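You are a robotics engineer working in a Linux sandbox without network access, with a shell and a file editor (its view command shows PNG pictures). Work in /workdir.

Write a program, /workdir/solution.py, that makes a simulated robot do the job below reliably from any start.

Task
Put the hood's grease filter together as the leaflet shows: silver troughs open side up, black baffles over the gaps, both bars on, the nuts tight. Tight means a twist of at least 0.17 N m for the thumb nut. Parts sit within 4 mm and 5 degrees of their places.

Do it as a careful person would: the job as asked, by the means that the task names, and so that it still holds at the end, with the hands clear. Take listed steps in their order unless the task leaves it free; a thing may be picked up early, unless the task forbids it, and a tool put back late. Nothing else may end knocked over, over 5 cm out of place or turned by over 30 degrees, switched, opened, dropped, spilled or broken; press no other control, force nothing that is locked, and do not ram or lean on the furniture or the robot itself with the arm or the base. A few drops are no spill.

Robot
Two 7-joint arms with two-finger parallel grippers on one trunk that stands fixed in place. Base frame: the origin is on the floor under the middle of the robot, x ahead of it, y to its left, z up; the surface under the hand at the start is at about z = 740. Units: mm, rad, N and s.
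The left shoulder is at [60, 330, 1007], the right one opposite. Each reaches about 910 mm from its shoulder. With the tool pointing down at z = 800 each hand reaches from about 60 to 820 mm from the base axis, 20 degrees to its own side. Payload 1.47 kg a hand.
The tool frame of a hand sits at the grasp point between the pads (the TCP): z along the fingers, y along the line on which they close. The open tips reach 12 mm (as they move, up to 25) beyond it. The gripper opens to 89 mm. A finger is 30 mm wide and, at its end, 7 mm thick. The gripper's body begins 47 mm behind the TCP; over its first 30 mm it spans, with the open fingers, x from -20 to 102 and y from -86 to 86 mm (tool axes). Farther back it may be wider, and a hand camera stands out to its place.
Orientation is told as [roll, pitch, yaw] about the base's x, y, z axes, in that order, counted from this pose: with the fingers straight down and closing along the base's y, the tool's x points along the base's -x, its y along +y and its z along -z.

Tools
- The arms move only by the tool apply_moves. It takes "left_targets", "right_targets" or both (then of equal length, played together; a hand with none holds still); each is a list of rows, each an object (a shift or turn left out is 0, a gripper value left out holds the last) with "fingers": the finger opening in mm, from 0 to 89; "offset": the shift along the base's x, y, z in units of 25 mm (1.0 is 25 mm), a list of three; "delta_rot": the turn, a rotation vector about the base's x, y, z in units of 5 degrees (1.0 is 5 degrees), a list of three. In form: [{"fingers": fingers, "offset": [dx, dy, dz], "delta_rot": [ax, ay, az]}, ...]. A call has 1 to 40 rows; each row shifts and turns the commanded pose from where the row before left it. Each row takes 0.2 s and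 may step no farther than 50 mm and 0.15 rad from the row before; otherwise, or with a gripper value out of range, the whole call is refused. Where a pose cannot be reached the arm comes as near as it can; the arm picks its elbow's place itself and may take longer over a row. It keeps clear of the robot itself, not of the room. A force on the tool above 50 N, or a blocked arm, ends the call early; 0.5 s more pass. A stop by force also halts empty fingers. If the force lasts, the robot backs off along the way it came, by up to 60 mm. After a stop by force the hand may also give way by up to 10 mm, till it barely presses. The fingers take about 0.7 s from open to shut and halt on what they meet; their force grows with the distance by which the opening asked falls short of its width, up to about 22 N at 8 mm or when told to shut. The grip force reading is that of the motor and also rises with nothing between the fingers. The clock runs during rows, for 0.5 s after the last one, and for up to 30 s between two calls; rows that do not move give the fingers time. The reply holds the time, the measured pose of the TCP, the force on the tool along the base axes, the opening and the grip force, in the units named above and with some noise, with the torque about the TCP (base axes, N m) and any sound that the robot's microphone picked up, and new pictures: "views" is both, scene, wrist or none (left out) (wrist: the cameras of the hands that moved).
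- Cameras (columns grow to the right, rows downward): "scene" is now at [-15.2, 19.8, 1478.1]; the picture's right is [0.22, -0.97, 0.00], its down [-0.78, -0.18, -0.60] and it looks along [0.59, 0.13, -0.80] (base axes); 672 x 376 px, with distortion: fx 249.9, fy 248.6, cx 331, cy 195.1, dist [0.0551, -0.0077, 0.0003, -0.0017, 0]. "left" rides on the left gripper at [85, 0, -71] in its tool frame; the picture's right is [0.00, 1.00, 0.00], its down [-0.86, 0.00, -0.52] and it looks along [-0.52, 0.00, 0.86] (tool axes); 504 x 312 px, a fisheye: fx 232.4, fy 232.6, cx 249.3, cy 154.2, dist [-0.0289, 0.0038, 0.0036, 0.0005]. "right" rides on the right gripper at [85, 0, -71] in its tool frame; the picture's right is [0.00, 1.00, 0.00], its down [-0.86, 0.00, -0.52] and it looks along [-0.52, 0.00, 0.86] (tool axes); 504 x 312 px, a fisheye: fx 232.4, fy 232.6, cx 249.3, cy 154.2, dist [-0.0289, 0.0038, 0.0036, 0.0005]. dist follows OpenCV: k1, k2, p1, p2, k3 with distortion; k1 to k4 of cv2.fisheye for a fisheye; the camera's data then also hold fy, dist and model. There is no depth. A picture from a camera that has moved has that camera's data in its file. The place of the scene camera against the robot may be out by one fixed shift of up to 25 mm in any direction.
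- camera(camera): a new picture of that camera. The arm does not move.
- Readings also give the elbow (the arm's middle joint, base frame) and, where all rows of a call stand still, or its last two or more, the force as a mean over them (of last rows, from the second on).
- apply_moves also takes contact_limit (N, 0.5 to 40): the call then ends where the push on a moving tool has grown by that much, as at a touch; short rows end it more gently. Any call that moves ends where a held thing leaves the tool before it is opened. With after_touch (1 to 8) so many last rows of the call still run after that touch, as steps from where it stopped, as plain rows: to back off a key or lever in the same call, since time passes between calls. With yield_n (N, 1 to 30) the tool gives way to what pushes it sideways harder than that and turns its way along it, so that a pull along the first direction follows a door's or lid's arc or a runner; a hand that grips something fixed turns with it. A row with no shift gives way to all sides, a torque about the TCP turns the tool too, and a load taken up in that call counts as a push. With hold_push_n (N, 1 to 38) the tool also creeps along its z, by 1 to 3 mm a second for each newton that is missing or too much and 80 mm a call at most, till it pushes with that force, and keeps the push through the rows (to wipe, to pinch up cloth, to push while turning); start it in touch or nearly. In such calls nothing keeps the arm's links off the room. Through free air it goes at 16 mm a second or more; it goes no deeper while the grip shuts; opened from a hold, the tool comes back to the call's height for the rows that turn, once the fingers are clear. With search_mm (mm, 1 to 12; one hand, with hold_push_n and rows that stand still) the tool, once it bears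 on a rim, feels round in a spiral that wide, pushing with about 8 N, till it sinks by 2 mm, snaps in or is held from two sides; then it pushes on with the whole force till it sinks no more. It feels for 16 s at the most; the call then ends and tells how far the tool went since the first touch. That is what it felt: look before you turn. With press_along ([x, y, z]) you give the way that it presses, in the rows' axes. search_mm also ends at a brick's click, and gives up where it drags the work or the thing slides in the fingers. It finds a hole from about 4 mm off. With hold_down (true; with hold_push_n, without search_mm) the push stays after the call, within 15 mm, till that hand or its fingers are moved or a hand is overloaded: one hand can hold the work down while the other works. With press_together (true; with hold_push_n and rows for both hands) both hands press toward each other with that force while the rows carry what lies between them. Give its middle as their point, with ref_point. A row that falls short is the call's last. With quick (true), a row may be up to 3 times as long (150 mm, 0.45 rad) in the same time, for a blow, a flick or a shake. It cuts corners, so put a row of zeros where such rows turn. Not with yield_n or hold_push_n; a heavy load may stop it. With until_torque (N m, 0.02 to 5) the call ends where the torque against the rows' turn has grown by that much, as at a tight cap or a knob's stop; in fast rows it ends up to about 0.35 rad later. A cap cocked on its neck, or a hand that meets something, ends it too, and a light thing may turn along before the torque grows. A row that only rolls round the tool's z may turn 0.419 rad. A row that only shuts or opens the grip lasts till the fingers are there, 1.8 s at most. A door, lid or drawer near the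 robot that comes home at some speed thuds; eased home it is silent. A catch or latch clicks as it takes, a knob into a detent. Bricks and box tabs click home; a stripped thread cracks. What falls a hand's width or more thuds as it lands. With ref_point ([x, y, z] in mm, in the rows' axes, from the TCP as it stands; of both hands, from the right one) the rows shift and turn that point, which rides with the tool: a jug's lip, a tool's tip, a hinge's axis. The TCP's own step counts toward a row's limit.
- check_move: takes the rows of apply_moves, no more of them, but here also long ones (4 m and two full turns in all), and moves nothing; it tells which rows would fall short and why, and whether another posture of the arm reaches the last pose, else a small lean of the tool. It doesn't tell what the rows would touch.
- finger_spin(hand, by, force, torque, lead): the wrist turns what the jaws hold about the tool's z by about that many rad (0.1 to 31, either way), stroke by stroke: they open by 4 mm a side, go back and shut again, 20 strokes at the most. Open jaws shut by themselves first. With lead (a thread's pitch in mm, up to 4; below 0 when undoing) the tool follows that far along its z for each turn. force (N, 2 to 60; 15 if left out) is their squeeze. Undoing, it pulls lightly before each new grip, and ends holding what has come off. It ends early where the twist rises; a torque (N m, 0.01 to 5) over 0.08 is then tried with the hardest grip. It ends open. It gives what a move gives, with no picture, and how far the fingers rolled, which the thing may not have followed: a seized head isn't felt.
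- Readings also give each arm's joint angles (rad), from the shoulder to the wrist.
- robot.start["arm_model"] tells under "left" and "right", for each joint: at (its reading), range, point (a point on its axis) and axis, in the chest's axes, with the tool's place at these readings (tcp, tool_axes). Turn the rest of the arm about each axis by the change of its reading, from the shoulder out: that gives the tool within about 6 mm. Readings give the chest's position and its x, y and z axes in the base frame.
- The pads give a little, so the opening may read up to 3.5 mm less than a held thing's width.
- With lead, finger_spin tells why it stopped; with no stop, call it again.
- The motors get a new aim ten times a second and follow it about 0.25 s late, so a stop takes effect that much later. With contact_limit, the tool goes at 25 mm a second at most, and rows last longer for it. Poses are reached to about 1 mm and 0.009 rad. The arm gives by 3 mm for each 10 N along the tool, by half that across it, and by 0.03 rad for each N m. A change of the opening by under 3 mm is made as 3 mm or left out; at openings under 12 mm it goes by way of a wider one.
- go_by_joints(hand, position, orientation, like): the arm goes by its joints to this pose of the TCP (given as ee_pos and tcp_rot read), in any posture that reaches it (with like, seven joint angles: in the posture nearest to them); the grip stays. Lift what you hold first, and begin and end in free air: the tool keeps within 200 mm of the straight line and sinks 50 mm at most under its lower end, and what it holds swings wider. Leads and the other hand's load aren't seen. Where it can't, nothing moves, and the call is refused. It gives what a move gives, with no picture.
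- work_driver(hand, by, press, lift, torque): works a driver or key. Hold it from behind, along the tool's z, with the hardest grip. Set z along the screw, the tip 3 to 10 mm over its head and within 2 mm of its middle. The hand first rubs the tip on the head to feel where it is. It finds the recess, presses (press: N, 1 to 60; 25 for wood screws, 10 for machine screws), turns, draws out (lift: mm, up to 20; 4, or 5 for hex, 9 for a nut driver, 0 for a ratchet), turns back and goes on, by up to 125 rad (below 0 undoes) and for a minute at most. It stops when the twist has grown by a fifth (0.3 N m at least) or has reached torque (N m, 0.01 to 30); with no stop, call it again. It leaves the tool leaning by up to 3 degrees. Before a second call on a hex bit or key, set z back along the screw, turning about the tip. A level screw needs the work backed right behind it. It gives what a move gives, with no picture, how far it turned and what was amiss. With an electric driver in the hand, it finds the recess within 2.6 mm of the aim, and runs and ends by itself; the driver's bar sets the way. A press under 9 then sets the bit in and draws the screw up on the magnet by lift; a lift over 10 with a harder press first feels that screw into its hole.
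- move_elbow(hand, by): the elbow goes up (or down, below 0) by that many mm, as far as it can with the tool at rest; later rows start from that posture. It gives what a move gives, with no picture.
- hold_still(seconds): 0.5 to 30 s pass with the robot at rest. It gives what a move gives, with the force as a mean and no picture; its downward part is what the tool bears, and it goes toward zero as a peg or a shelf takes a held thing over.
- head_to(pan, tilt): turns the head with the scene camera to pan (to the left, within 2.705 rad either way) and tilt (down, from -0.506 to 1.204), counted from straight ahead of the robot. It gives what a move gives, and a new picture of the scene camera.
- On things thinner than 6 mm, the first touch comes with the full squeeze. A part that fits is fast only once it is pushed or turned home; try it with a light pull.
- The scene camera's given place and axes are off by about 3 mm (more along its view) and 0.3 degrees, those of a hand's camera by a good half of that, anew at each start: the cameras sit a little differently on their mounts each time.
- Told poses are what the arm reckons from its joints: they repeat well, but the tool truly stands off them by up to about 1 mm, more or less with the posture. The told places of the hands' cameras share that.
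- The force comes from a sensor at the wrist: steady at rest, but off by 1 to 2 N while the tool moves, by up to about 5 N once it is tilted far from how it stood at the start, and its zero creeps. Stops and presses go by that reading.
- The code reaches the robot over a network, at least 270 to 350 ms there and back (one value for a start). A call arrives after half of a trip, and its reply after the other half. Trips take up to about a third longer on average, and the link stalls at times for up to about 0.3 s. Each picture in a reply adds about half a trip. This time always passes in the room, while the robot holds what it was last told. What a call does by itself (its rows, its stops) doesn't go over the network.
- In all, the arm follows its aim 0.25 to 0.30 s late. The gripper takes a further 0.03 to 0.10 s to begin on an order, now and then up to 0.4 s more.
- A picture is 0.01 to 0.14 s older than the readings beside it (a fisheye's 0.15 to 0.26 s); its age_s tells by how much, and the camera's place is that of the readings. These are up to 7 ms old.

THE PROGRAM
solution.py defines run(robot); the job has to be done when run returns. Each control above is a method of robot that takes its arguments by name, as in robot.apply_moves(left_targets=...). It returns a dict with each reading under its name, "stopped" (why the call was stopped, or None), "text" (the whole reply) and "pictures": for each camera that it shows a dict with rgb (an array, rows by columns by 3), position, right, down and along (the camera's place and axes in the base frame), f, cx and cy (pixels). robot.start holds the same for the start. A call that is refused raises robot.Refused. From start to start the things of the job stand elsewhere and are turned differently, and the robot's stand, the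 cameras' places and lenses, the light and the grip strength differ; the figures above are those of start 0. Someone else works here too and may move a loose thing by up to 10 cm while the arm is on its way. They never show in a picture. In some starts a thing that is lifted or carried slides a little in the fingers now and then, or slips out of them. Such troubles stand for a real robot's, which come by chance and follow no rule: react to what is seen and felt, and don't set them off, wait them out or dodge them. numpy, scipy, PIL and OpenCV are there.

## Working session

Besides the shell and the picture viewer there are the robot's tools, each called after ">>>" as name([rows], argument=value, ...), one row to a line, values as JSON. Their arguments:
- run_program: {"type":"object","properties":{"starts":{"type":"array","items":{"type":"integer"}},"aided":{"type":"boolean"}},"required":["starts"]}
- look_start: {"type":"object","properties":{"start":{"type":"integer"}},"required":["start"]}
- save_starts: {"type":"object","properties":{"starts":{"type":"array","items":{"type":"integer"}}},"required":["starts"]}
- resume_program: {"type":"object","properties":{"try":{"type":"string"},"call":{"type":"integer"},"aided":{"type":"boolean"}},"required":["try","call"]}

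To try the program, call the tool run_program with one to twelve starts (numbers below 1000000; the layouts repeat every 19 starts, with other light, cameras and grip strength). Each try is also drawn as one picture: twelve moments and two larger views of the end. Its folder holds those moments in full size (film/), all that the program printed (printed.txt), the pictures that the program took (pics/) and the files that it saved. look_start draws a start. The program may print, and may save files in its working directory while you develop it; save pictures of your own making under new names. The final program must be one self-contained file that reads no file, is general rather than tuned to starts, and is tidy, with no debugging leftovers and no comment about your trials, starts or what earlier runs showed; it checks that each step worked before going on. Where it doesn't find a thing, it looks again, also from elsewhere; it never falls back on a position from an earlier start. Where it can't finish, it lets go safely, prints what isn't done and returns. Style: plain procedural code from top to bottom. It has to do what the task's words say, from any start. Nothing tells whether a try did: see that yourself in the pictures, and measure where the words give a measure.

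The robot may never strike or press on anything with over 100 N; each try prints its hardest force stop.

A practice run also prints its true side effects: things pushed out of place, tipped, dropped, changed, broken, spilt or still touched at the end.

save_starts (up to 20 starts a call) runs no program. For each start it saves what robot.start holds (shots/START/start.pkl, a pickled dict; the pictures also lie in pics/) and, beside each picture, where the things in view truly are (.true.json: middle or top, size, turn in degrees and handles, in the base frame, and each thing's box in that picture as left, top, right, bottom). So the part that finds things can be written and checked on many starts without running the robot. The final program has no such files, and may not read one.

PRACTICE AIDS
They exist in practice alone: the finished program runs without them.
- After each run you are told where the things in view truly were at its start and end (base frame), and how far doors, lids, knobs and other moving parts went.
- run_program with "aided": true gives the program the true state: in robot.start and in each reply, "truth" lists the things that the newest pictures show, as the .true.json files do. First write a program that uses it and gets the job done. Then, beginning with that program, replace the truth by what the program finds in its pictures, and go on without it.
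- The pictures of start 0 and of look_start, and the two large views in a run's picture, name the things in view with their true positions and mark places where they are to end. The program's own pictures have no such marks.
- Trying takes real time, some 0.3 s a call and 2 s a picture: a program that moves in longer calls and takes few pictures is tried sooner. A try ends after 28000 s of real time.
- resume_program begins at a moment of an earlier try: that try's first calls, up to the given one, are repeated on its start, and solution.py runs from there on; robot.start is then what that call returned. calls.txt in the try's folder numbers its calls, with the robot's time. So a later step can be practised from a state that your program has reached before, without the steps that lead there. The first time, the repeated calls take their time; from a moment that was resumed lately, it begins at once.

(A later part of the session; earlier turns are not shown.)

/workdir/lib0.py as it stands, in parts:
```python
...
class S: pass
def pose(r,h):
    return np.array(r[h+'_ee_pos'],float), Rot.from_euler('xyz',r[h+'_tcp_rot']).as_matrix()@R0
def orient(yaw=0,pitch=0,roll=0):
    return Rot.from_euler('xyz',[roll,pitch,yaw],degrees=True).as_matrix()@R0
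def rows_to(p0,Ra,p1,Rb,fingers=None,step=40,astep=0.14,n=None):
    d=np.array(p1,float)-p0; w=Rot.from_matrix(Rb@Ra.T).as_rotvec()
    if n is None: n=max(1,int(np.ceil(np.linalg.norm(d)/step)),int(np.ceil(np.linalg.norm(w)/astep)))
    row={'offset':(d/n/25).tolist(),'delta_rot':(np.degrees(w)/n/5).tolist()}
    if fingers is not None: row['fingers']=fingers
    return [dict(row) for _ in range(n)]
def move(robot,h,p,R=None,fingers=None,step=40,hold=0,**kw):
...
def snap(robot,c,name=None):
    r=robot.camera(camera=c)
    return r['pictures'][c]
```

```bash
cd /workdir; ls runs/003_start1 runs/003_start1/pics runs/003_start1/film; cat runs/003_start1/calls.txt | cut -c1-200
```

```text
runs/003_start1:
calls.txt
film
film.png
pics
printed.txt
solution.py

runs/003_start1/film:
00_0s.png
01_5s.png
02_7s.png
03_14s.png
04_20s.png
05_26s.png
06_26s.png
07_35s.png
08_41s.png
09_47s.png
10_56s.png
11_57s.png

runs/003_start1/pics:
000_left.json
000_left.png
000_right.json
000_right.png
000_scene.json
000_scene.png
003_scene.json
003_scene.png
004_scene.json
004_scene.png
006_right.json
006_right.png
009_right.json
009_right.png
011_right.json
011_right.png
013_right.json
013_right.png
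016_right.json
016_right.png
018_right.json
018_right.png
021_right.json
021_right.png
023_right.json
023_right.png
026_right.json
026_right.png
028_right.json
028_right.png
031_right.json
031_right.png
033_right.json
033_right.png
036_left.json
036_left.png
038_left.json
038_left.png
041_left.json
041_left.png
1 2.3 s apply_moves
2 4.8 s apply_moves
3 5.2 s camera
4 6.8 s head_to
5 10.9 s apply_moves
6 11.2 s camera
7 13.9 s apply_moves
8 14.2 s camera
9 16.1 s apply_moves
10 16.4 s camera
11 17.8 s apply_moves
12 18.2 s camera
13 20.4 s apply_moves
14 20.7 s camera
15 22.5 s apply_moves
16 22.9 s camera
17 25.7 s apply_moves
18 26.0 s camera
19 29.5 s apply_moves
20 29.8 s camera
21 35.5 s apply_moves
22 35.9 s camera
23 39.3 s apply_moves
24 39.6 s camera
25 40.9 s apply_moves
26 41.2 s camera
27 43.6 s apply_moves
28 44.0 s camera
29 46.9 s apply_moves
30 47.3 s camera
31 50.8 s apply_moves
32 51.1 s camera
33 56.4 s apply_moves
34 56.7 s camera
```

View /workdir/runs/003_start1/film.png

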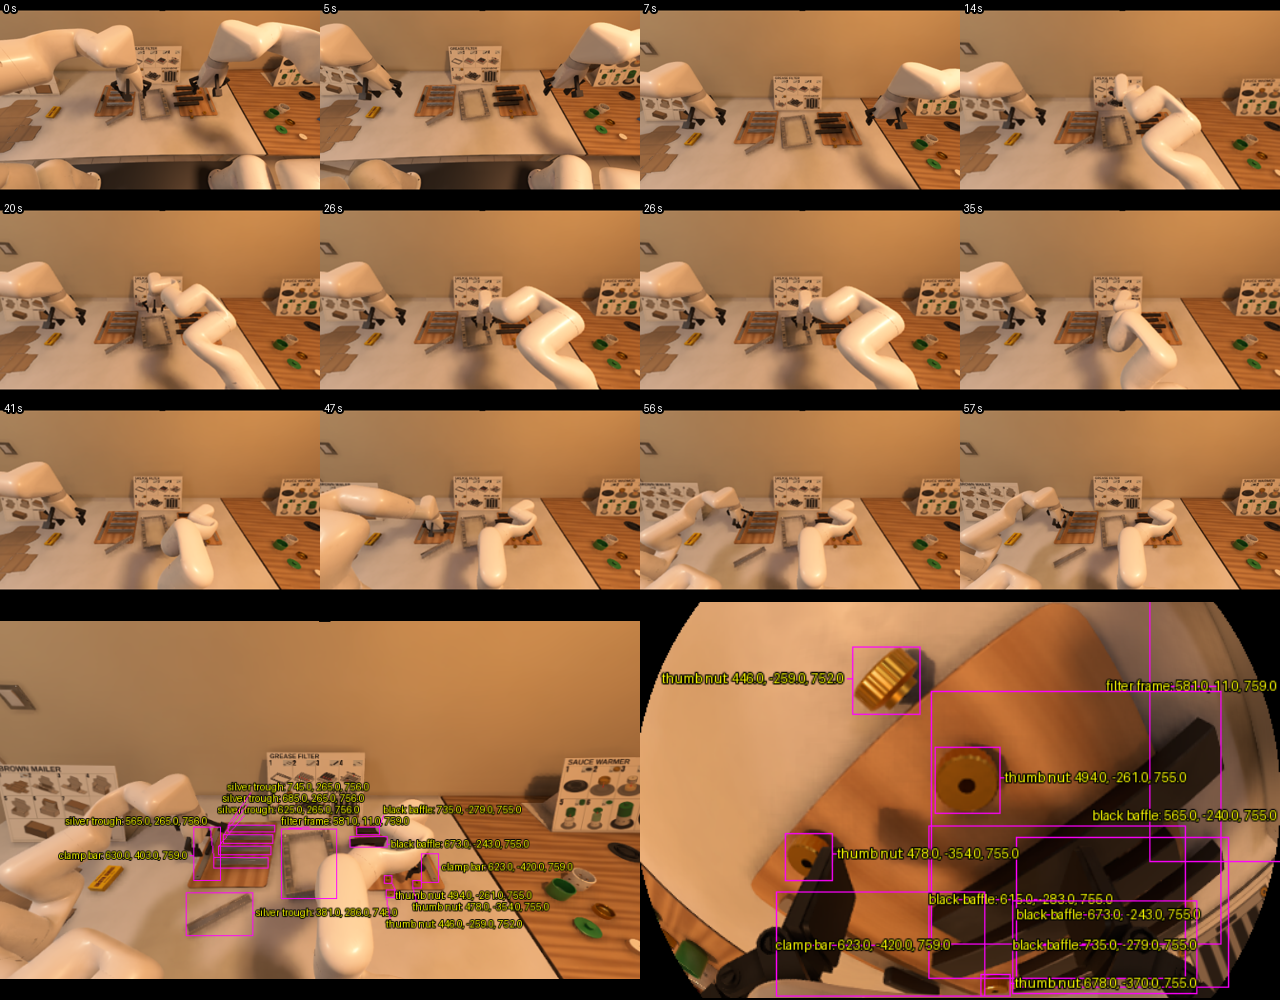

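```bash
cd /workdir; cat > mont.py <<'E'
import sys,cv2,numpy as np
# mont.py out scale cols rot files
out=sys.argv[1]; s=float(sys.argv[2]); cols=int(sys.argv[3]); rot=int(sys.argv[4])
ims=[]
for f in sys.argv[5:]:
    im=cv2.imread(f)
    if rot: im=im[::-1,::-1].copy()
    im=cv2.resize(im,None,fx=s,fy=s,interpolation=cv2.INTER_CUBIC if s>=1 else cv2.INTER_AREA)
    cv2.putText(im,f.split('/')[-1][:-4] ,(3,14),0,0.45,(0,255,0),1)
    ims.append(im)
H=max(i.shape[0] for i in ims); W=max(i.shape[1] for i in ims)
rows=(len(ims)+cols-1)//cols
M=np.zeros((rows*H,cols*W,3),np.uint8)
for k,i in enumerate(ims): M[k//cols*H:k//cols*H+i.shape[0],k%cols*W:k%cols*W+i.shape[1]]=i
cv2.imwrite(out,M)
E
P=runs/003_start1/pics; python3 mont.py tmp/a.png 2.6 1 1 $P/011_right.png;  python3 mont.py tmp/b.png 1.5 2 0 $P/016_right.png $P/021_right.png $P/023_right.png $P/026_right.png; python3 mont.py tmp/c.png 1.5 2 0 $P/031_right.png $P/036_left.png $P/038_left.png $P/041_left.png
```

```text
(no output)
```

View /workdir/tmp/a.png

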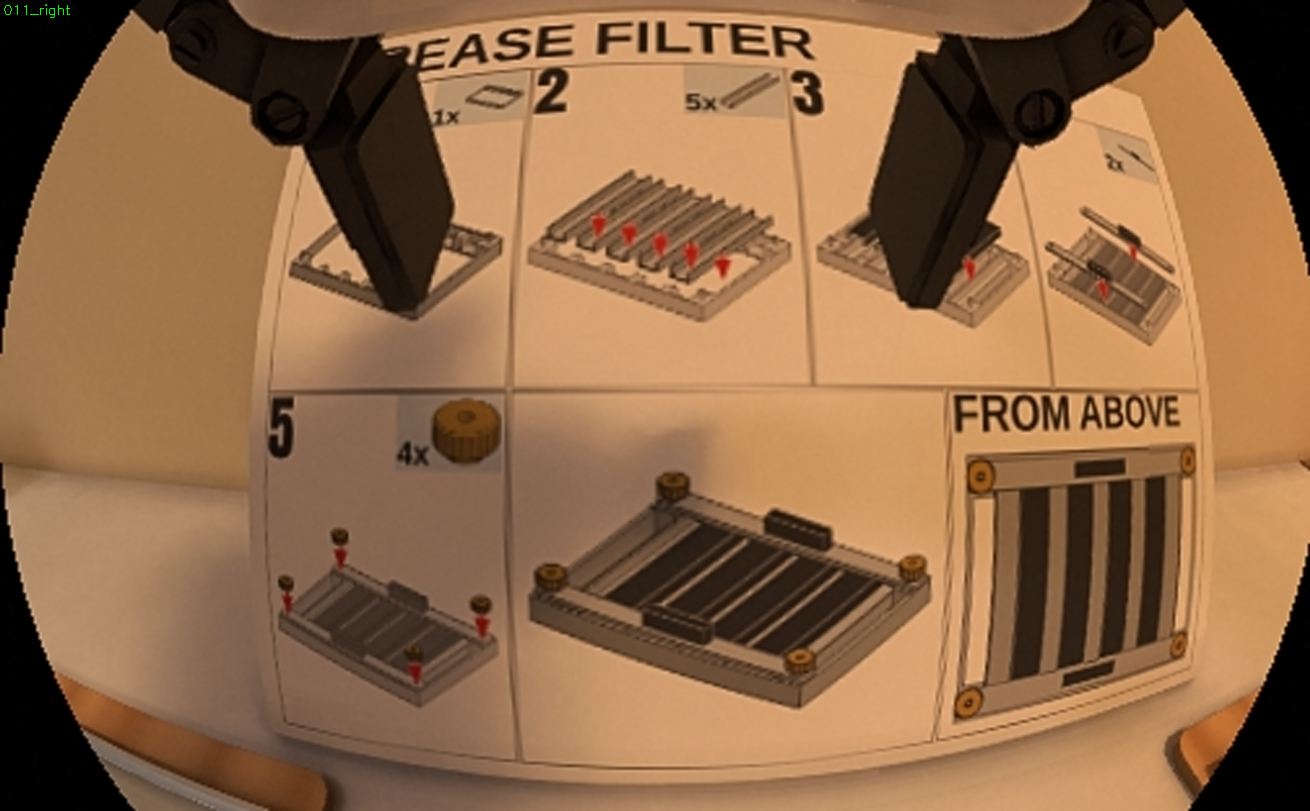

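View /workdir/tmp/b.png

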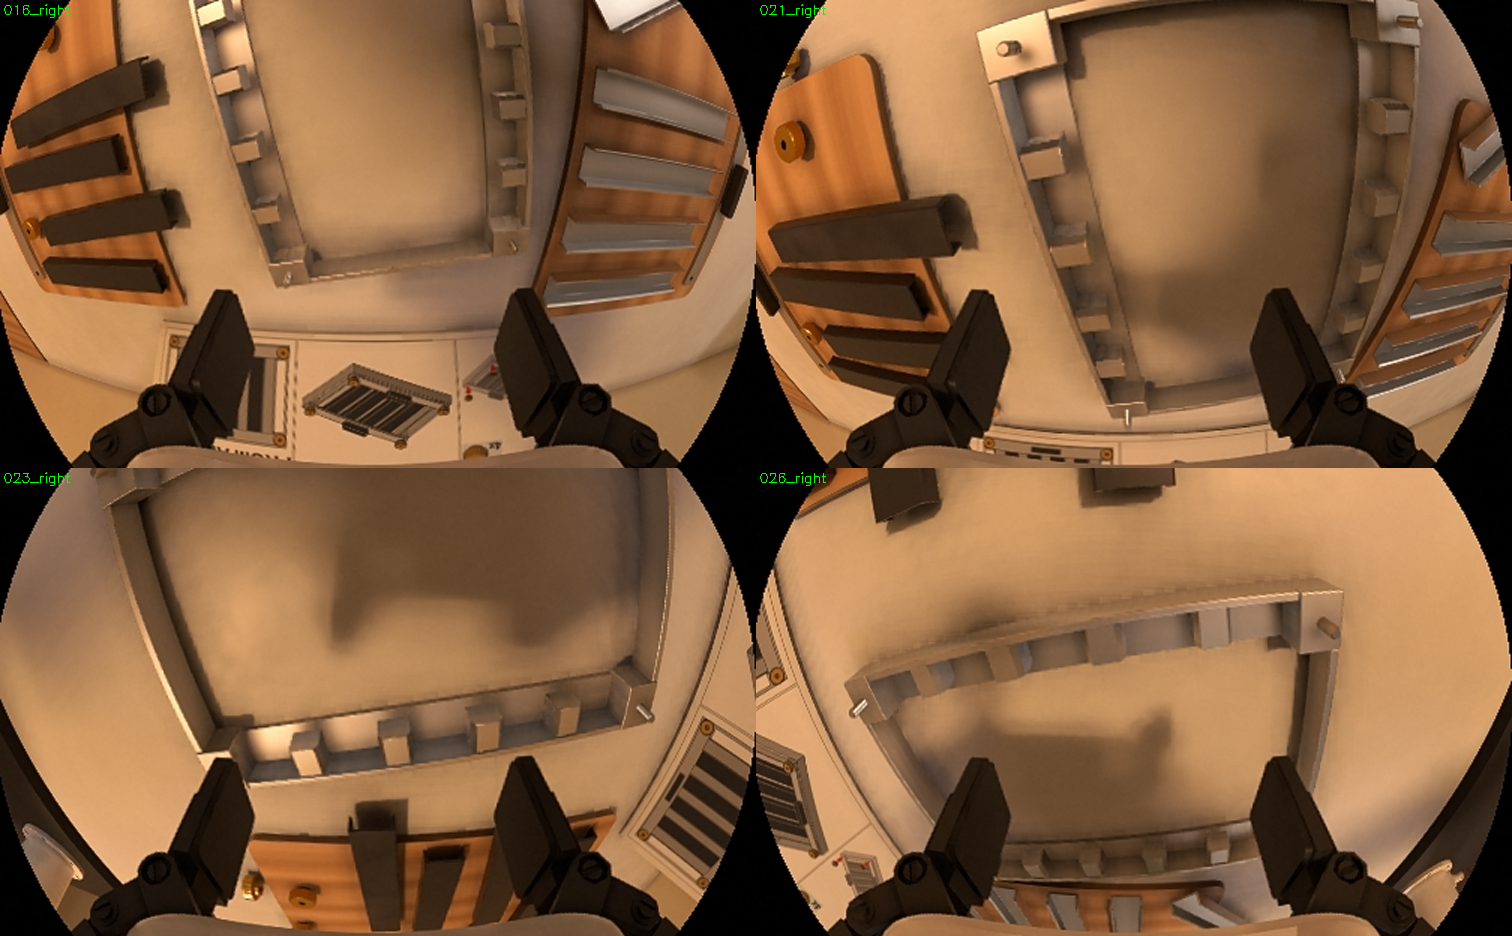

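View /workdir/tmp/c.png

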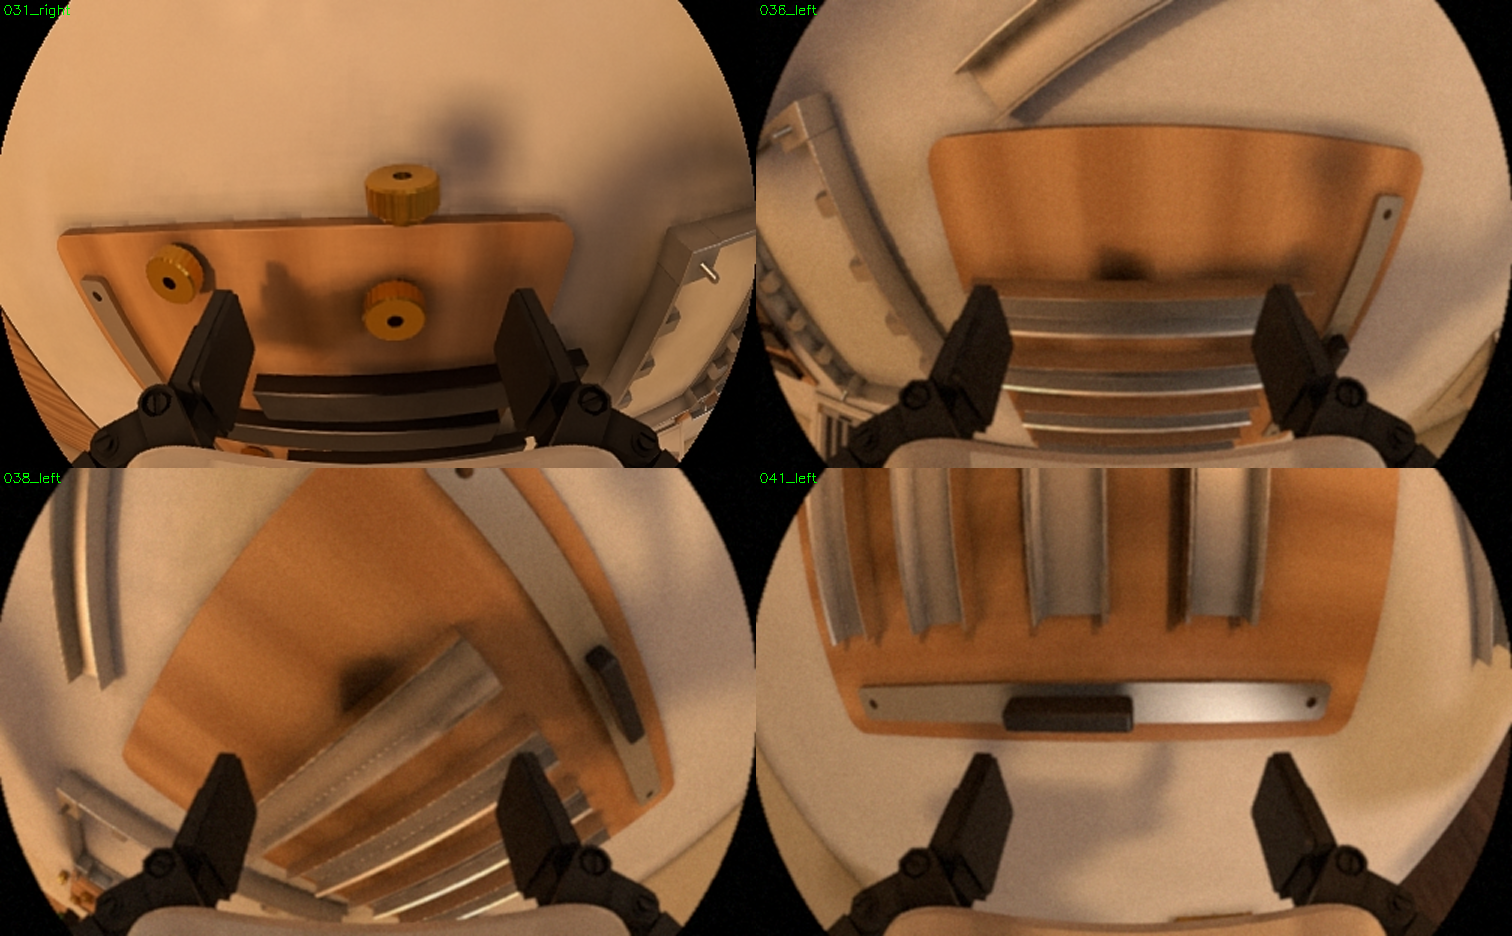

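>>> save_starts(starts=[19,20,21,22,23,24,25,26,27,28,29,30,31,32,33,34,35,36,37,38])

```text
shots/19: start.pkl, pics/000_scene.true.json, pics/000_right.true.json, pics/000_left.true.json
shots/20: start.pkl, pics/000_scene.true.json, pics/000_right.true.json, pics/000_left.true.json
shots/21: start.pkl, pics/000_scene.true.json, pics/000_right.true.json, pics/000_left.true.json
shots/22: start.pkl, pics/000_scene.true.json, pics/000_right.true.json, pics/000_left.true.json
shots/23: start.pkl, pics/000_scene.true.json, pics/000_right.true.json, pics/000_left.true.json
shots/24: start.pkl, pics/000_scene.true.json, pics/000_right.true.json, pics/000_left.true.json
shots/25: start.pkl, pics/000_scene.true.json, pics/000_right.true.json, pics/000_left.true.json
shots/26: start.pkl, pics/000_scene.true.json, pics/000_right.true.json, pics/000_left.true.json
shots/27: start.pkl, pics/000_scene.true.json, pics/000_right.true.json, pics/000_left.true.json
shots/28: start.pkl, pics/000_scene.true.json, pics/000_right.true.json, pics/000_left.true.json
shots/29: start.pkl, pics/000_scene.true.json, pics/000_right.true.json, pics/000_left.true.json
shots/30: start.pkl, pics/000_scene.true.json, pics/000_right.true.json, pics/000_left.true.json
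shots/31: start.pkl, pics/000_scene.true.json, pics/000_right.true.json, pics/000_left.true.json
shots/32: start.pkl, pics/000_scene.true.json, pics/000_right.true.json, pics/000_left.true.json
shots/33: start.pkl, pics/000_scene.true.json, pics/000_right.true.json, pics/000_left.true.json
shots/34: start.pkl, pics/000_scene.true.json, pics/000_right.true.json, pics/000_left.true.json
shots/35: start.pkl, pics/000_scene.true.json, pics/000_right.true.json, pics/000_left.true.json
shots/36: start.pkl, pics/000_scene.true.json, pics/000_right.true.json, pics/000_left.true.json
shots/37: start.pkl, pics/000_scene.true.json, pics/000_right.true.json, pics/000_left.true.json
shots/38: start.pkl, pics/000_scene.true.json, pics/000_right.true.json, pics/000_left.true.json
```

```bash
cd /workdir; python3 - <<'E'
import cv2,numpy as np
ims=[]
for s in range(20):
    im=cv2.imread(f'shots/{s}/pics/000_scene.png')[60:260,170:520].copy()
    cv2.putText(im,str(s),(3,14),0,0.5,(0,255,0),1); ims.append(im)
M=np.vstack([np.hstack(ims[i*4:i*4+4]) for i in range(5)])
cv2.imwrite('tmp/a.png',M)
E
```

```text
(no output)
```

View /workdir/tmp/a.png

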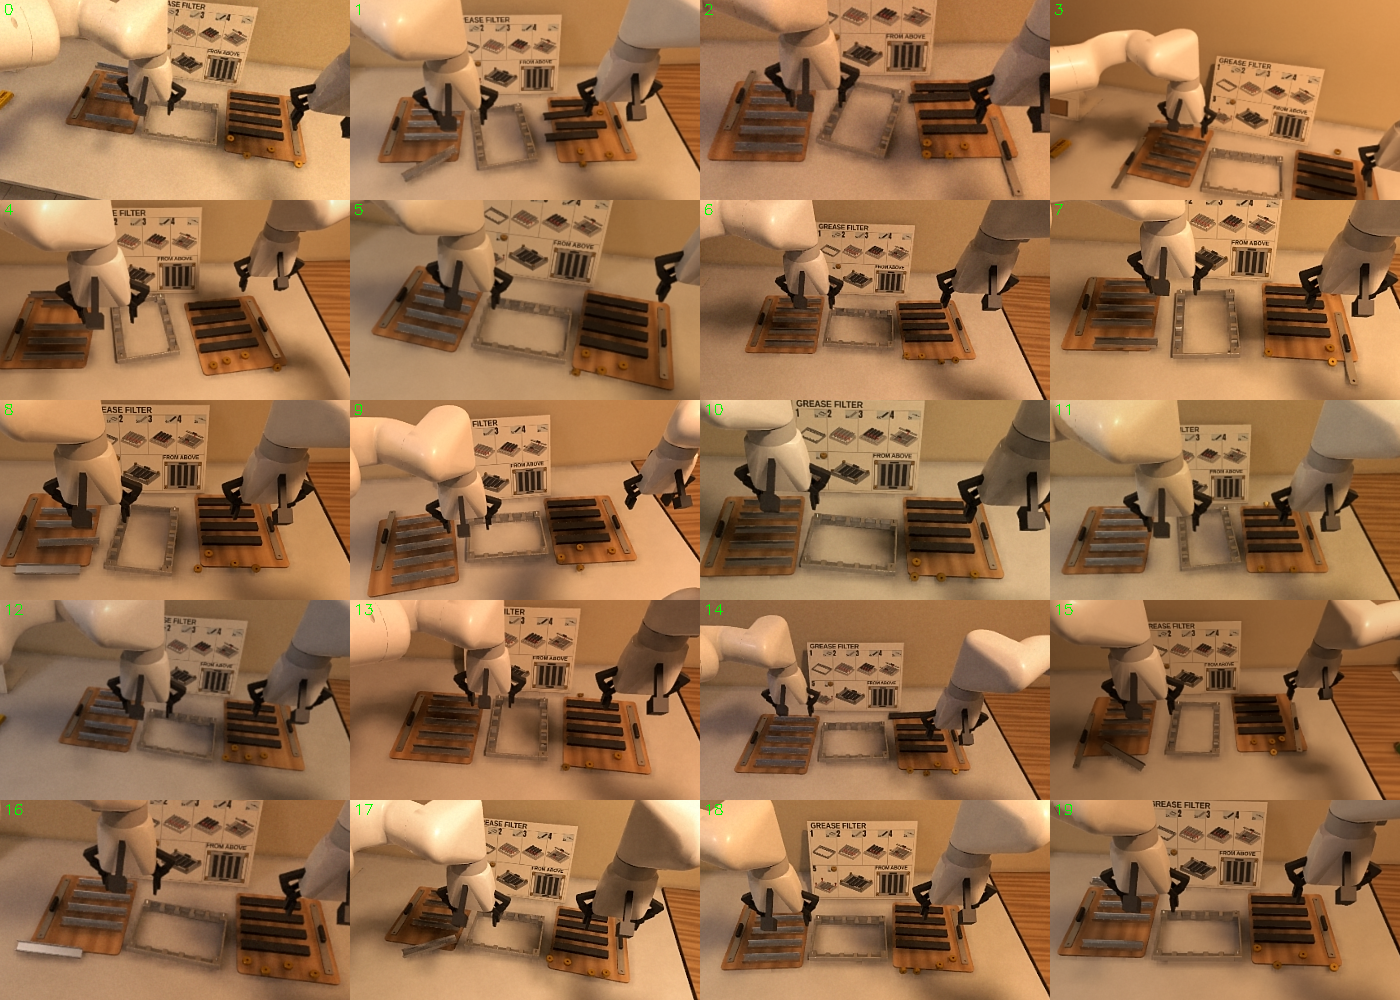

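```bash
cd /workdir; python3 - <<'E'
import json,pickle,numpy as np
def tr(s):
    T={}
    for c in ['scene','left','right']:
        for t in json.load(open(f'shots/{s}/pics/000_{c}.true.json'))['things']:
            T[(t['name'],tuple(t['centre']))]=t
    return sorted(T)
for s in [0,1,2,3]:
    print(s,tr(s)==tr(s+19), tr(s)[:3],tr(s+19)[:3])
for s in range(0,39,3):
    st=pickle.load(open(f'shots/{s}/start.pkl','rb'))
    for c in ['scene','left','right']:
        p=st['pictures'][c]
        out=[s,c,p['f'],p['cx'],p['cy'],p['rgb'].shape[:2]]
        if c!='scene':
            from scipy.spatial.transform import Rotation as Rot
            R=Rot.from_euler('xyz',st[c+'_tcp_rot']).as_matrix()@np.diag([-1,1,-1.])
            out+=[np.round(R.T@(p['position']-st[c+'_ee_pos']),1),np.round(R.T@p['along'],3),p['dist']]
        if c!='left': print(*out)
E
cat > cam.py <<'E'
import numpy as np, cv2, json
def load(path):
    p=json.load(open(path+'.json'))
    for k in ('position','right','down','along','dist'): p[k]=np.array(p[k],float)
    p['rgb']=cv2.imread(path+'.png')[:,:,::-1].copy()
    return p
def project(p,X):
    X=np.asarray(X,float); d=X-p['position']
    x=d@p['right']; y=d@p['down']; z=d@p['along']; k=p['dist']
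    if p['model']=='fisheye':
        r=np.hypot(x,y)+1e-9; t=np.arctan2(r,z); t2=t*t
        s=t*(1+t2*(k[0]+t2*(k[1]+t2*(k[2]+t2*k[3]))))/r
        u,v=x*s,y*s
    else:
        a,b=x/z,y/z; r2=a*a+b*b; s=1+r2*(k[0]+r2*(k[1]+r2*k[4]))
        u=a*s+2*k[2]*a*b+k[3]*(r2+2*a*a); v=b*s+k[2]*(r2+2*b*b)+2*k[3]*a*b
    return np.stack([p['cx']+p['f']*u,p['cy']+p['fy']*v],-1)
def ray(p,uv):
    uv=np.asarray(uv,float); u=(uv[...,0]-p['cx'])/p['f']; v=(uv[...,1]-p['cy'])/p['fy']; k=p['dist']
    rd=np.hypot(u,v)+1e-12; t=rd.copy()
    for _ in range(12):
        t2=t*t; t=rd/(1+t2*(k[0]+t2*(k[1]+t2*(k[2]+t2*k[3]))))
    s=np.sin(t)/rd
    return (u*s)[...,None]*p['right']+(v*s)[...,None]*p['down']+np.cos(t)[...,None]*p['along']
def ortho(p,c,yaw,z,half,res):
    a=np.radians(yaw); ex=np.array([np.cos(a),np.sin(a),0]); ey=np.array([-np.sin(a),np.cos(a),0])
    xs=np.arange(-half[0],half[0]+1e-6,res); ys=np.arange(half[1],-half[1]-1e-6,-res)
    X=np.array([c[0],c[1],z])+xs[None,:,None]*ex+ys[:,None,None]*ey
    uv=project(p,X).astype(np.float32)
    return cv2.remap(p['rgb'],uv[...,0],uv[...,1],cv2.INTER_CUBIC)
E
python3 - <<'E'
import sys; sys.path.insert(0,'/workdir')
from cam import *
P='/workdir/runs/003_start1/pics/'
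ims=[]
for n in ['021_right','023_right','026_right','018_right']:
    p=load(P+n); o=ortho(p,(581,11),10,764,(150,115),0.4)
    for x in range(-140,141,20):
        u=int((x+150)/0.4); cv2.line(o,(u,0),(u,12),(0,255,0),1); cv2.putText(o,str(x),(u-12,25),0,0.35,(0,255,0),1)
    for y in range(-100,101,20):
        v=int((115-y)/0.4); cv2.line(o,(0,v),(12,v),(0,255,0),1); cv2.putText(o,str(y),(14,v+4),0,0.35,(0,255,0),1)
    ims.append(o)
cv2.imwrite('/workdir/tmp/a.png',np.vstack([np.hstack(ims[:2]),np.hstack(ims[2:])])[:,:,::-1])
E
```

```text
0 True [('black baffle', (608.0, -185.0, 755.0)), ('black baffle', (668.0, -183.0, 755.0)), ('black baffle', (728.0, -181.0, 755.0))] [('black baffle', (608.0, -185.0, 755.0)), ('black baffle', (668.0, -183.0, 755.0)), ('black baffle', (728.0, -181.0, 755.0))]
1 False [('black baffle', (565.0, -240.0, 755.0)), ('black baffle', (615.0, -283.0, 755.0)), ('black baffle', (673.0, -243.0, 755.0))] [('black baffle', (565.0, -240.0, 755.0)), ('black baffle', (615.0, -283.0, 755.0)), ('black baffle', (673.0, -243.0, 755.0))]
2 True [('black baffle', (602.0, -258.0, 755.0)), ('black baffle', (662.0, -257.0, 755.0)), ('black baffle', (736.0, -235.0, 755.0))] [('black baffle', (602.0, -258.0, 755.0)), ('black baffle', (662.0, -257.0, 755.0)), ('black baffle', (736.0, -235.0, 755.0))]
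3 True [('black baffle', (646.0, -183.0, 755.0)), ('black baffle', (706.0, -182.0, 755.0)), ('black baffle', (766.0, -182.0, 755.0))] [('black baffle', (646.0, -183.0, 755.0)), ('black baffle', (706.0, -182.0, 755.0)), ('black baffle', (766.0, -182.0, 755.0))]
0 scene 249.9 331.0 195.1 (376, 672)
0 right 232.4 249.3 154.2 (312, 504) [ 85.2   0.2 -70.9] [-0.517 -0.     0.856] [-0.0289  0.0038  0.0036  0.0005]
3 scene 279.8 331.0 195.1 (376, 672)
3 right 232.4 249.3 154.2 (312, 504) [ 85.    0.5 -71.2] [-0.516 -0.001  0.857] [-0.0289  0.0038  0.0036  0.0005]
6 scene 230.6 331.0 195.1 (376, 672)
6 right 232.4 249.3 154.2 (312, 504) [ 85.   -0.5 -71.4] [-0.517  0.     0.856] [-0.0289  0.0038  0.0036  0.0005]
9 scene 266.2 331.0 195.1 (376, 672)
9 right 232.4 249.3 154.2 (312, 504) [ 85.2   0.4 -71.2] [-0.518 -0.001  0.856] [-0.0289  0.0038  0.0036  0.0005]
12 scene 247.1 331.0 195.1 (376, 672)
12 right 232.4 249.3 154.2 (312, 504) [ 84.7  -0.6 -71.5] [-0.516 -0.001  0.856] [-0.0289  0.0038  0.0036  0.0005]
15 scene 232.4 331.0 195.1 (376, 672)
15 right 232.4 249.3 154.2 (312, 504) [ 84.6   0.2 -71.1] [-0.517  0.     0.856] [-0.0289  0.0038  0.0036  0.0005]
18 scene 254.6 331.0 195.1 (376, 672)
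18 right 232.4 249.3 154.2 (312, 504) [ 84.7   0.4 -71.3] [-0.518  0.001  0.855] [-0.0289  0.0038  0.0036  0.0005]
21 scene 247.3 331.0 195.1 (376, 672)
21 right 232.4 249.3 154.2 (312, 504) [ 84.8   0.1 -71.3] [-0.518 -0.002  0.855] [-0.0289  0.0038  0.0036  0.0005]
24 scene 283.0 331.0 195.1 (376, 672)
24 right 232.4 249.3 154.2 (312, 504) [ 86.3   0.5 -70.8] [-0.517  0.001  0.856] [-0.0289  0.0038  0.0036  0.0005]
27 scene 239.7 331.0 195.1 (376, 672)
27 right 232.4 249.3 154.2 (312, 504) [ 84.7  -0.2 -71.4] [-0.515  0.001  0.857] [-0.0289  0.0038  0.0036  0.0005]
30 scene 310.5 331.0 195.1 (376, 672)
30 right 232.4 249.3 154.2 (312, 504) [ 84.9  -0.3 -71. ] [-0.518  0.001  0.855] [-0.0289  0.0038  0.0036  0.0005]
33 scene 258.5 331.0 195.1 (376, 672)
33 right 232.4 249.3 154.2 (312, 504) [ 84.9   0.2 -71.3] [-0.517  0.     0.856] [-0.0289  0.0038  0.0036  0.0005]
36 scene 282.1 331.0 195.1 (376, 672)
36 right 232.4 249.3 154.2 (312, 504) [ 84.5   0.  -71.6] [-0.517  0.     0.856] [-0.0289  0.0038  0.0036  0.0005]
```

View /workdir/tmp/a.png

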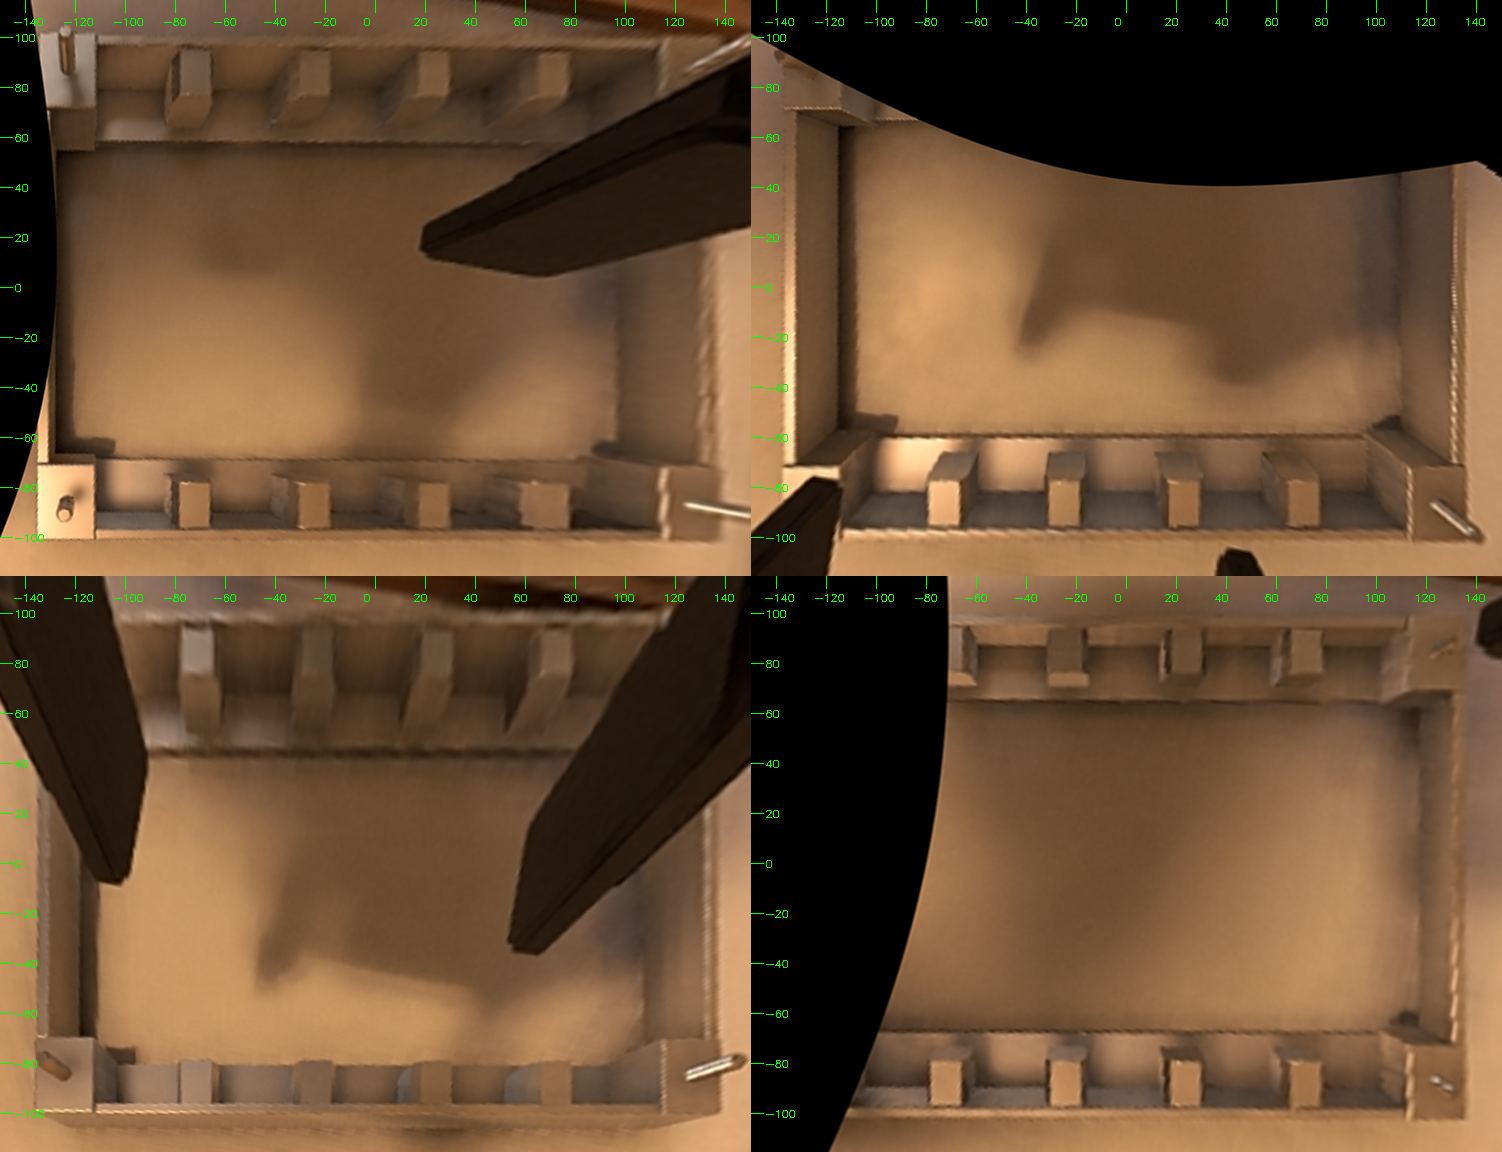

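```bash
cd /workdir; cat > exp2.py <<'E'
def run(robot):
    S.r=robot.start
    move(robot,'left',[400,400,1050],orient(0))
    move(robot,'right',[360,-120,800],orient(0))
    print(S.r['text'])
    for w in [89,60,45,38,30,20,10,0]:
        move(robot,'right',[360,-120,772],orient(0),fingers=w,hold=4)
        snap(robot,'right')
        r=robot.apply_moves(right_targets=[{'offset':[0,0,-1/25]}]*25,contact_limit=3)
        S.r=r
        print(w,r['right_ee_pos'],r['right_gripper_width'],r['right_wrist_force'],r['stopped'])
        if w==89: print(r['text'])
        r=robot.hold_still(seconds=0.5); S.r=r
        print('   ',r['right_ee_pos'],r['right_wrist_force'])
        move(robot,'right',[360,-120,775],orient(0))
    move(robot,'right',[400,-200,850],orient(0),fingers=89)
    p0,Ra=pose(S.r,'right')
    for p,R in [([897,-230,800],orient(0,-30)),([850,-230,800],orient(-90)),([700,-230,800],orient(-179)),([700,100,800],orient(-90))]:
        r=robot.check_move(right_targets=rows_to(p0,Ra,p,R,n=10))
        print(r)
    c=np.array([581,11]); a=np.radians(10)
    def F(x,y,z): return [c[0]+x*np.cos(a)-y*np.sin(a),c[1]+x*np.sin(a)+y*np.cos(a),z]
    for p,R in [(F(-60,-86,800),orient(10)),(F(-100,-86,800),orient(10)),(F(0,-86,800),orient(10)),(F(60,-60,810),orient(10)),(F(-90,-86,800),orient(-80)),(F(0,-86,800),orient(-80)),(F(90,-86,800),orient(-80)),(F(0,-150,800),orient(-80)),(F(0,-20,850),orient(-80)),(F(0,0,900),orient(-80)),(F(0,0,900),orient(-170,0)),(F(-100,-86,810),orient(-170,0))]:
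        move(robot,'right',p,R); snap(robot,'right'); print(S.r['right_joint angles'],S.r['right_elbow'])
    for p,R in [([565,-190,800],orient(-90)),([565,-240,790],orient(-90)),([565,-400,800],orient(-90)),([620,-430,810],orient(-90)),([500,-430,800],orient(-90)),([446,-290,790],orient(-90)),([470,-290,780],orient(-90)),([470,-290,780],orient(-90,0,15)),([540,-420,800],orient(0)),([640,-420,800],orient(0)),([530,-220,800],orient(0))]:
        move(robot,'right',p,R); snap(robot,'right'); print(S.r['right_joint angles'],S.r['right_elbow'])
E
cat lib0.py exp2.py > solution.py
```

```text
(no output)
```

>>> run_program(starts=[1])

```text
start 1: the program ran to its end; ended at 128 s after 93 calls; force stops 0; side effects: none; picture: runs/005_start1/film.png
truly, at the start (base frame, mm): filter frame middle [581.0, 11.0, 759.0], turned 10.0 degrees; silver trough middle [458.0, 247.0, 755.0], turned -146.0 degrees; silver trough middle [565.0, 265.0, 756.0], turned 0.0 degrees; silver trough middle [625.0, 265.0, 756.0], turned 0.0 degrees; silver trough middle [685.0, 265.0, 756.0], turned 0.0 degrees; silver trough middle [745.0, 265.0, 756.0], turned 0.0 degrees; black baffle middle [565.0, -240.0, 755.0], turned -176.0 degrees; black baffle middle [615.0, -283.0, 755.0], turned 1.0 degrees; black baffle middle [673.0, -243.0, 755.0], turned -174.0 degrees; black baffle middle [735.0, -279.0, 755.0], turned 1.0 degrees; clamp bar middle [630.0, 403.0, 759.0], turned 0.0 degrees; clamp bar middle [623.0, -420.0, 759.0], turned 1.0 degrees; thumb nut middle [678.0, -370.0, 755.0], turned -179.0 degrees; thumb nut middle [494.0, -261.0, 755.0], turned -89.0 degrees; thumb nut middle [446.0, -259.0, 752.0], turned -86.0 degrees; thumb nut middle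 [478.0, -354.0, 755.0], turned -174.0 degrees
truly, at the end (base frame, mm): filter frame middle [581.0, 11.0, 759.0], turned 10.0 degrees; silver trough middle [458.0, 247.0, 755.0], turned -146.0 degrees; silver trough middle [565.0, 265.0, 756.0], turned 0.0 degrees; silver trough middle [625.0, 265.0, 756.0], turned 0.0 degrees; silver trough middle [685.0, 265.0, 756.0], turned 0.0 degrees; silver trough middle [745.0, 265.0, 756.0], turned 0.0 degrees; black baffle middle [565.0, -240.0, 755.0], turned -176.0 degrees; black baffle middle [615.0, -283.0, 755.0], turned 1.0 degrees; black baffle middle [673.0, -243.0, 755.0], turned -174.0 degrees; black baffle middle [735.0, -279.0, 755.0], turned 1.0 degrees; clamp bar middle [630.0, 403.0, 759.0], turned 0.0 degrees; clamp bar middle [623.0, -420.0, 759.0], turned 1.0 degrees; thumb nut middle [678.0, -370.0, 755.0], turned -179.0 degrees; thumb nut middle [494.0, -261.0, 755.0], turned -89.0 degrees; thumb nut middle [446.0, -259.0, 752.0], turned -86.0 degrees; thumb nut middle [478.0, -354.0, 755.0], turned -174.0 degrees
 w 88.7 stop None t 94.2
[1.0, 0.653, -0.583, 1.428, 0.37, 1.173, -1.379] [199.0, -166.2, 1213.0]
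right to [581.  11. 900.] at [580.6  10.7 900.2] rot err 0.003 F [0.4, -0.1, 0.3] w 88.7 stop None t 98.8
[1.171, 0.75, -0.855, 1.415, 0.578, 1.234, 0.084] [184.0, -138.1, 1198.2]
right to [497.5 -91.1 810. ] at [495.8 -91.  809.4] rot err 0.005 F [0.2, 0.3, 0.2] w 88.7 stop None t 101.0
[1.396, 0.524, -0.944, 2.098, 0.599, 0.808, -0.093] [132.0, -166.9, 1245.1]
right to [ 565 -190  800] at [ 565.9 -189.6  800.2] rot err 0.006 F [0.4, -0.1, 0.3] w 88.7 stop None t 104.3
[0.888, 0.511, -0.658, 1.998, 0.433, 0.771, -1.595] [198.0, -211.0, 1241.9]
right to [ 565 -240  790] at [ 565.3 -240.4  790. ] rot err 0.006 F [0.3, 0.5, 0.4] w 88.7 stop None t 106.2
[0.831, 0.511, -0.684, 2.049, 0.468, 0.738, -1.717] [205.1, -220.0, 1243.1]
right to [ 565 -400  800] at [ 564.1 -399.3  800.1] rot err 0.006 F [0.0, 0.6, 0.6] w 88.7 stop None t 108.3
[0.548, 0.483, -0.721, 2.063, 0.469, 0.757, -2.037] [224.3, -270.2, 1247.9]
right to [ 620 -430  810] at [ 620.6 -431.1  809.6] rot err 0.009 F [0.6, 0.2, 0.2] w 88.7 stop None t 110.2
[0.415, 0.654, -0.7, 1.772, 0.518, 0.916, -2.08] [266.1, -276.1, 1215.0]
right to [ 500 -430  800] at [ 498.8 -428.9  799.8] rot err 0.005 F [-0.1, 0.0, 0.2] w 88.7 stop None t 112.4
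[0.623, 0.321, -0.838, 2.306, 0.398, 0.651, -2.082] [184.9, -287.8, 1274.0]
right to [ 446 -290  790] at [ 446.7 -290.6  790.4] rot err 0.005 F [0.2, -0.3, 0.0] w 88.7 stop None t 114.6
[0.946, 0.115, -0.824, 2.538, 0.159, 0.534, -1.583] [132.1, -297.0, 1294.1]
right to [ 470 -290  780] at [ 470.3 -289.9  780.1] rot err 0.005 F [-0.3, 0.1, 0.7] w 88.7 stop None t 116.3
[0.925, 0.243, -0.796, 2.454, 0.339, 0.538, -1.717] [154.0, -267.9, 1283.1]
right to [ 470 -290  780] at [ 469.5 -290.   780.5] rot err 0.008 F [0.3, -1.0, 0.3] w 88.7 stop None t 118.3
[0.922, 0.15, -0.73, 2.663, 0.419, 0.124, -1.773] [137.9, -284.9, 1290.9]
right to [ 540 -420  800] at [ 540.6 -420.1  799.8] rot err 0.005 F [-0.3, 0.3, -0.1] w 88.7 stop None t 122.1
[-0.831, 0.4, 0.661, 2.15, -0.379, 0.703, -3.063] [186.2, -421.0, 1261.2]
right to [ 640 -420  800] at [ 639.3 -419.4  798.8] rot err 0.008 F [0.2, 0.4, 0.3] w 88.7 stop None t 124.3
[-0.639, 0.681, 0.579, 1.71, -0.454, 0.892, -3.004] [252.9, -437.0, 1207.1]
right to [ 530 -220  800] at [ 530.6 -221.2  801.1] rot err 0.005 F [0.2, -0.4, 0.3] w 88.7 stop None t 126.9
[-0.482, 0.394, 0.723, 2.173, -0.407, 0.705, -2.621] [208.0, -367.9, 1261.9]
```

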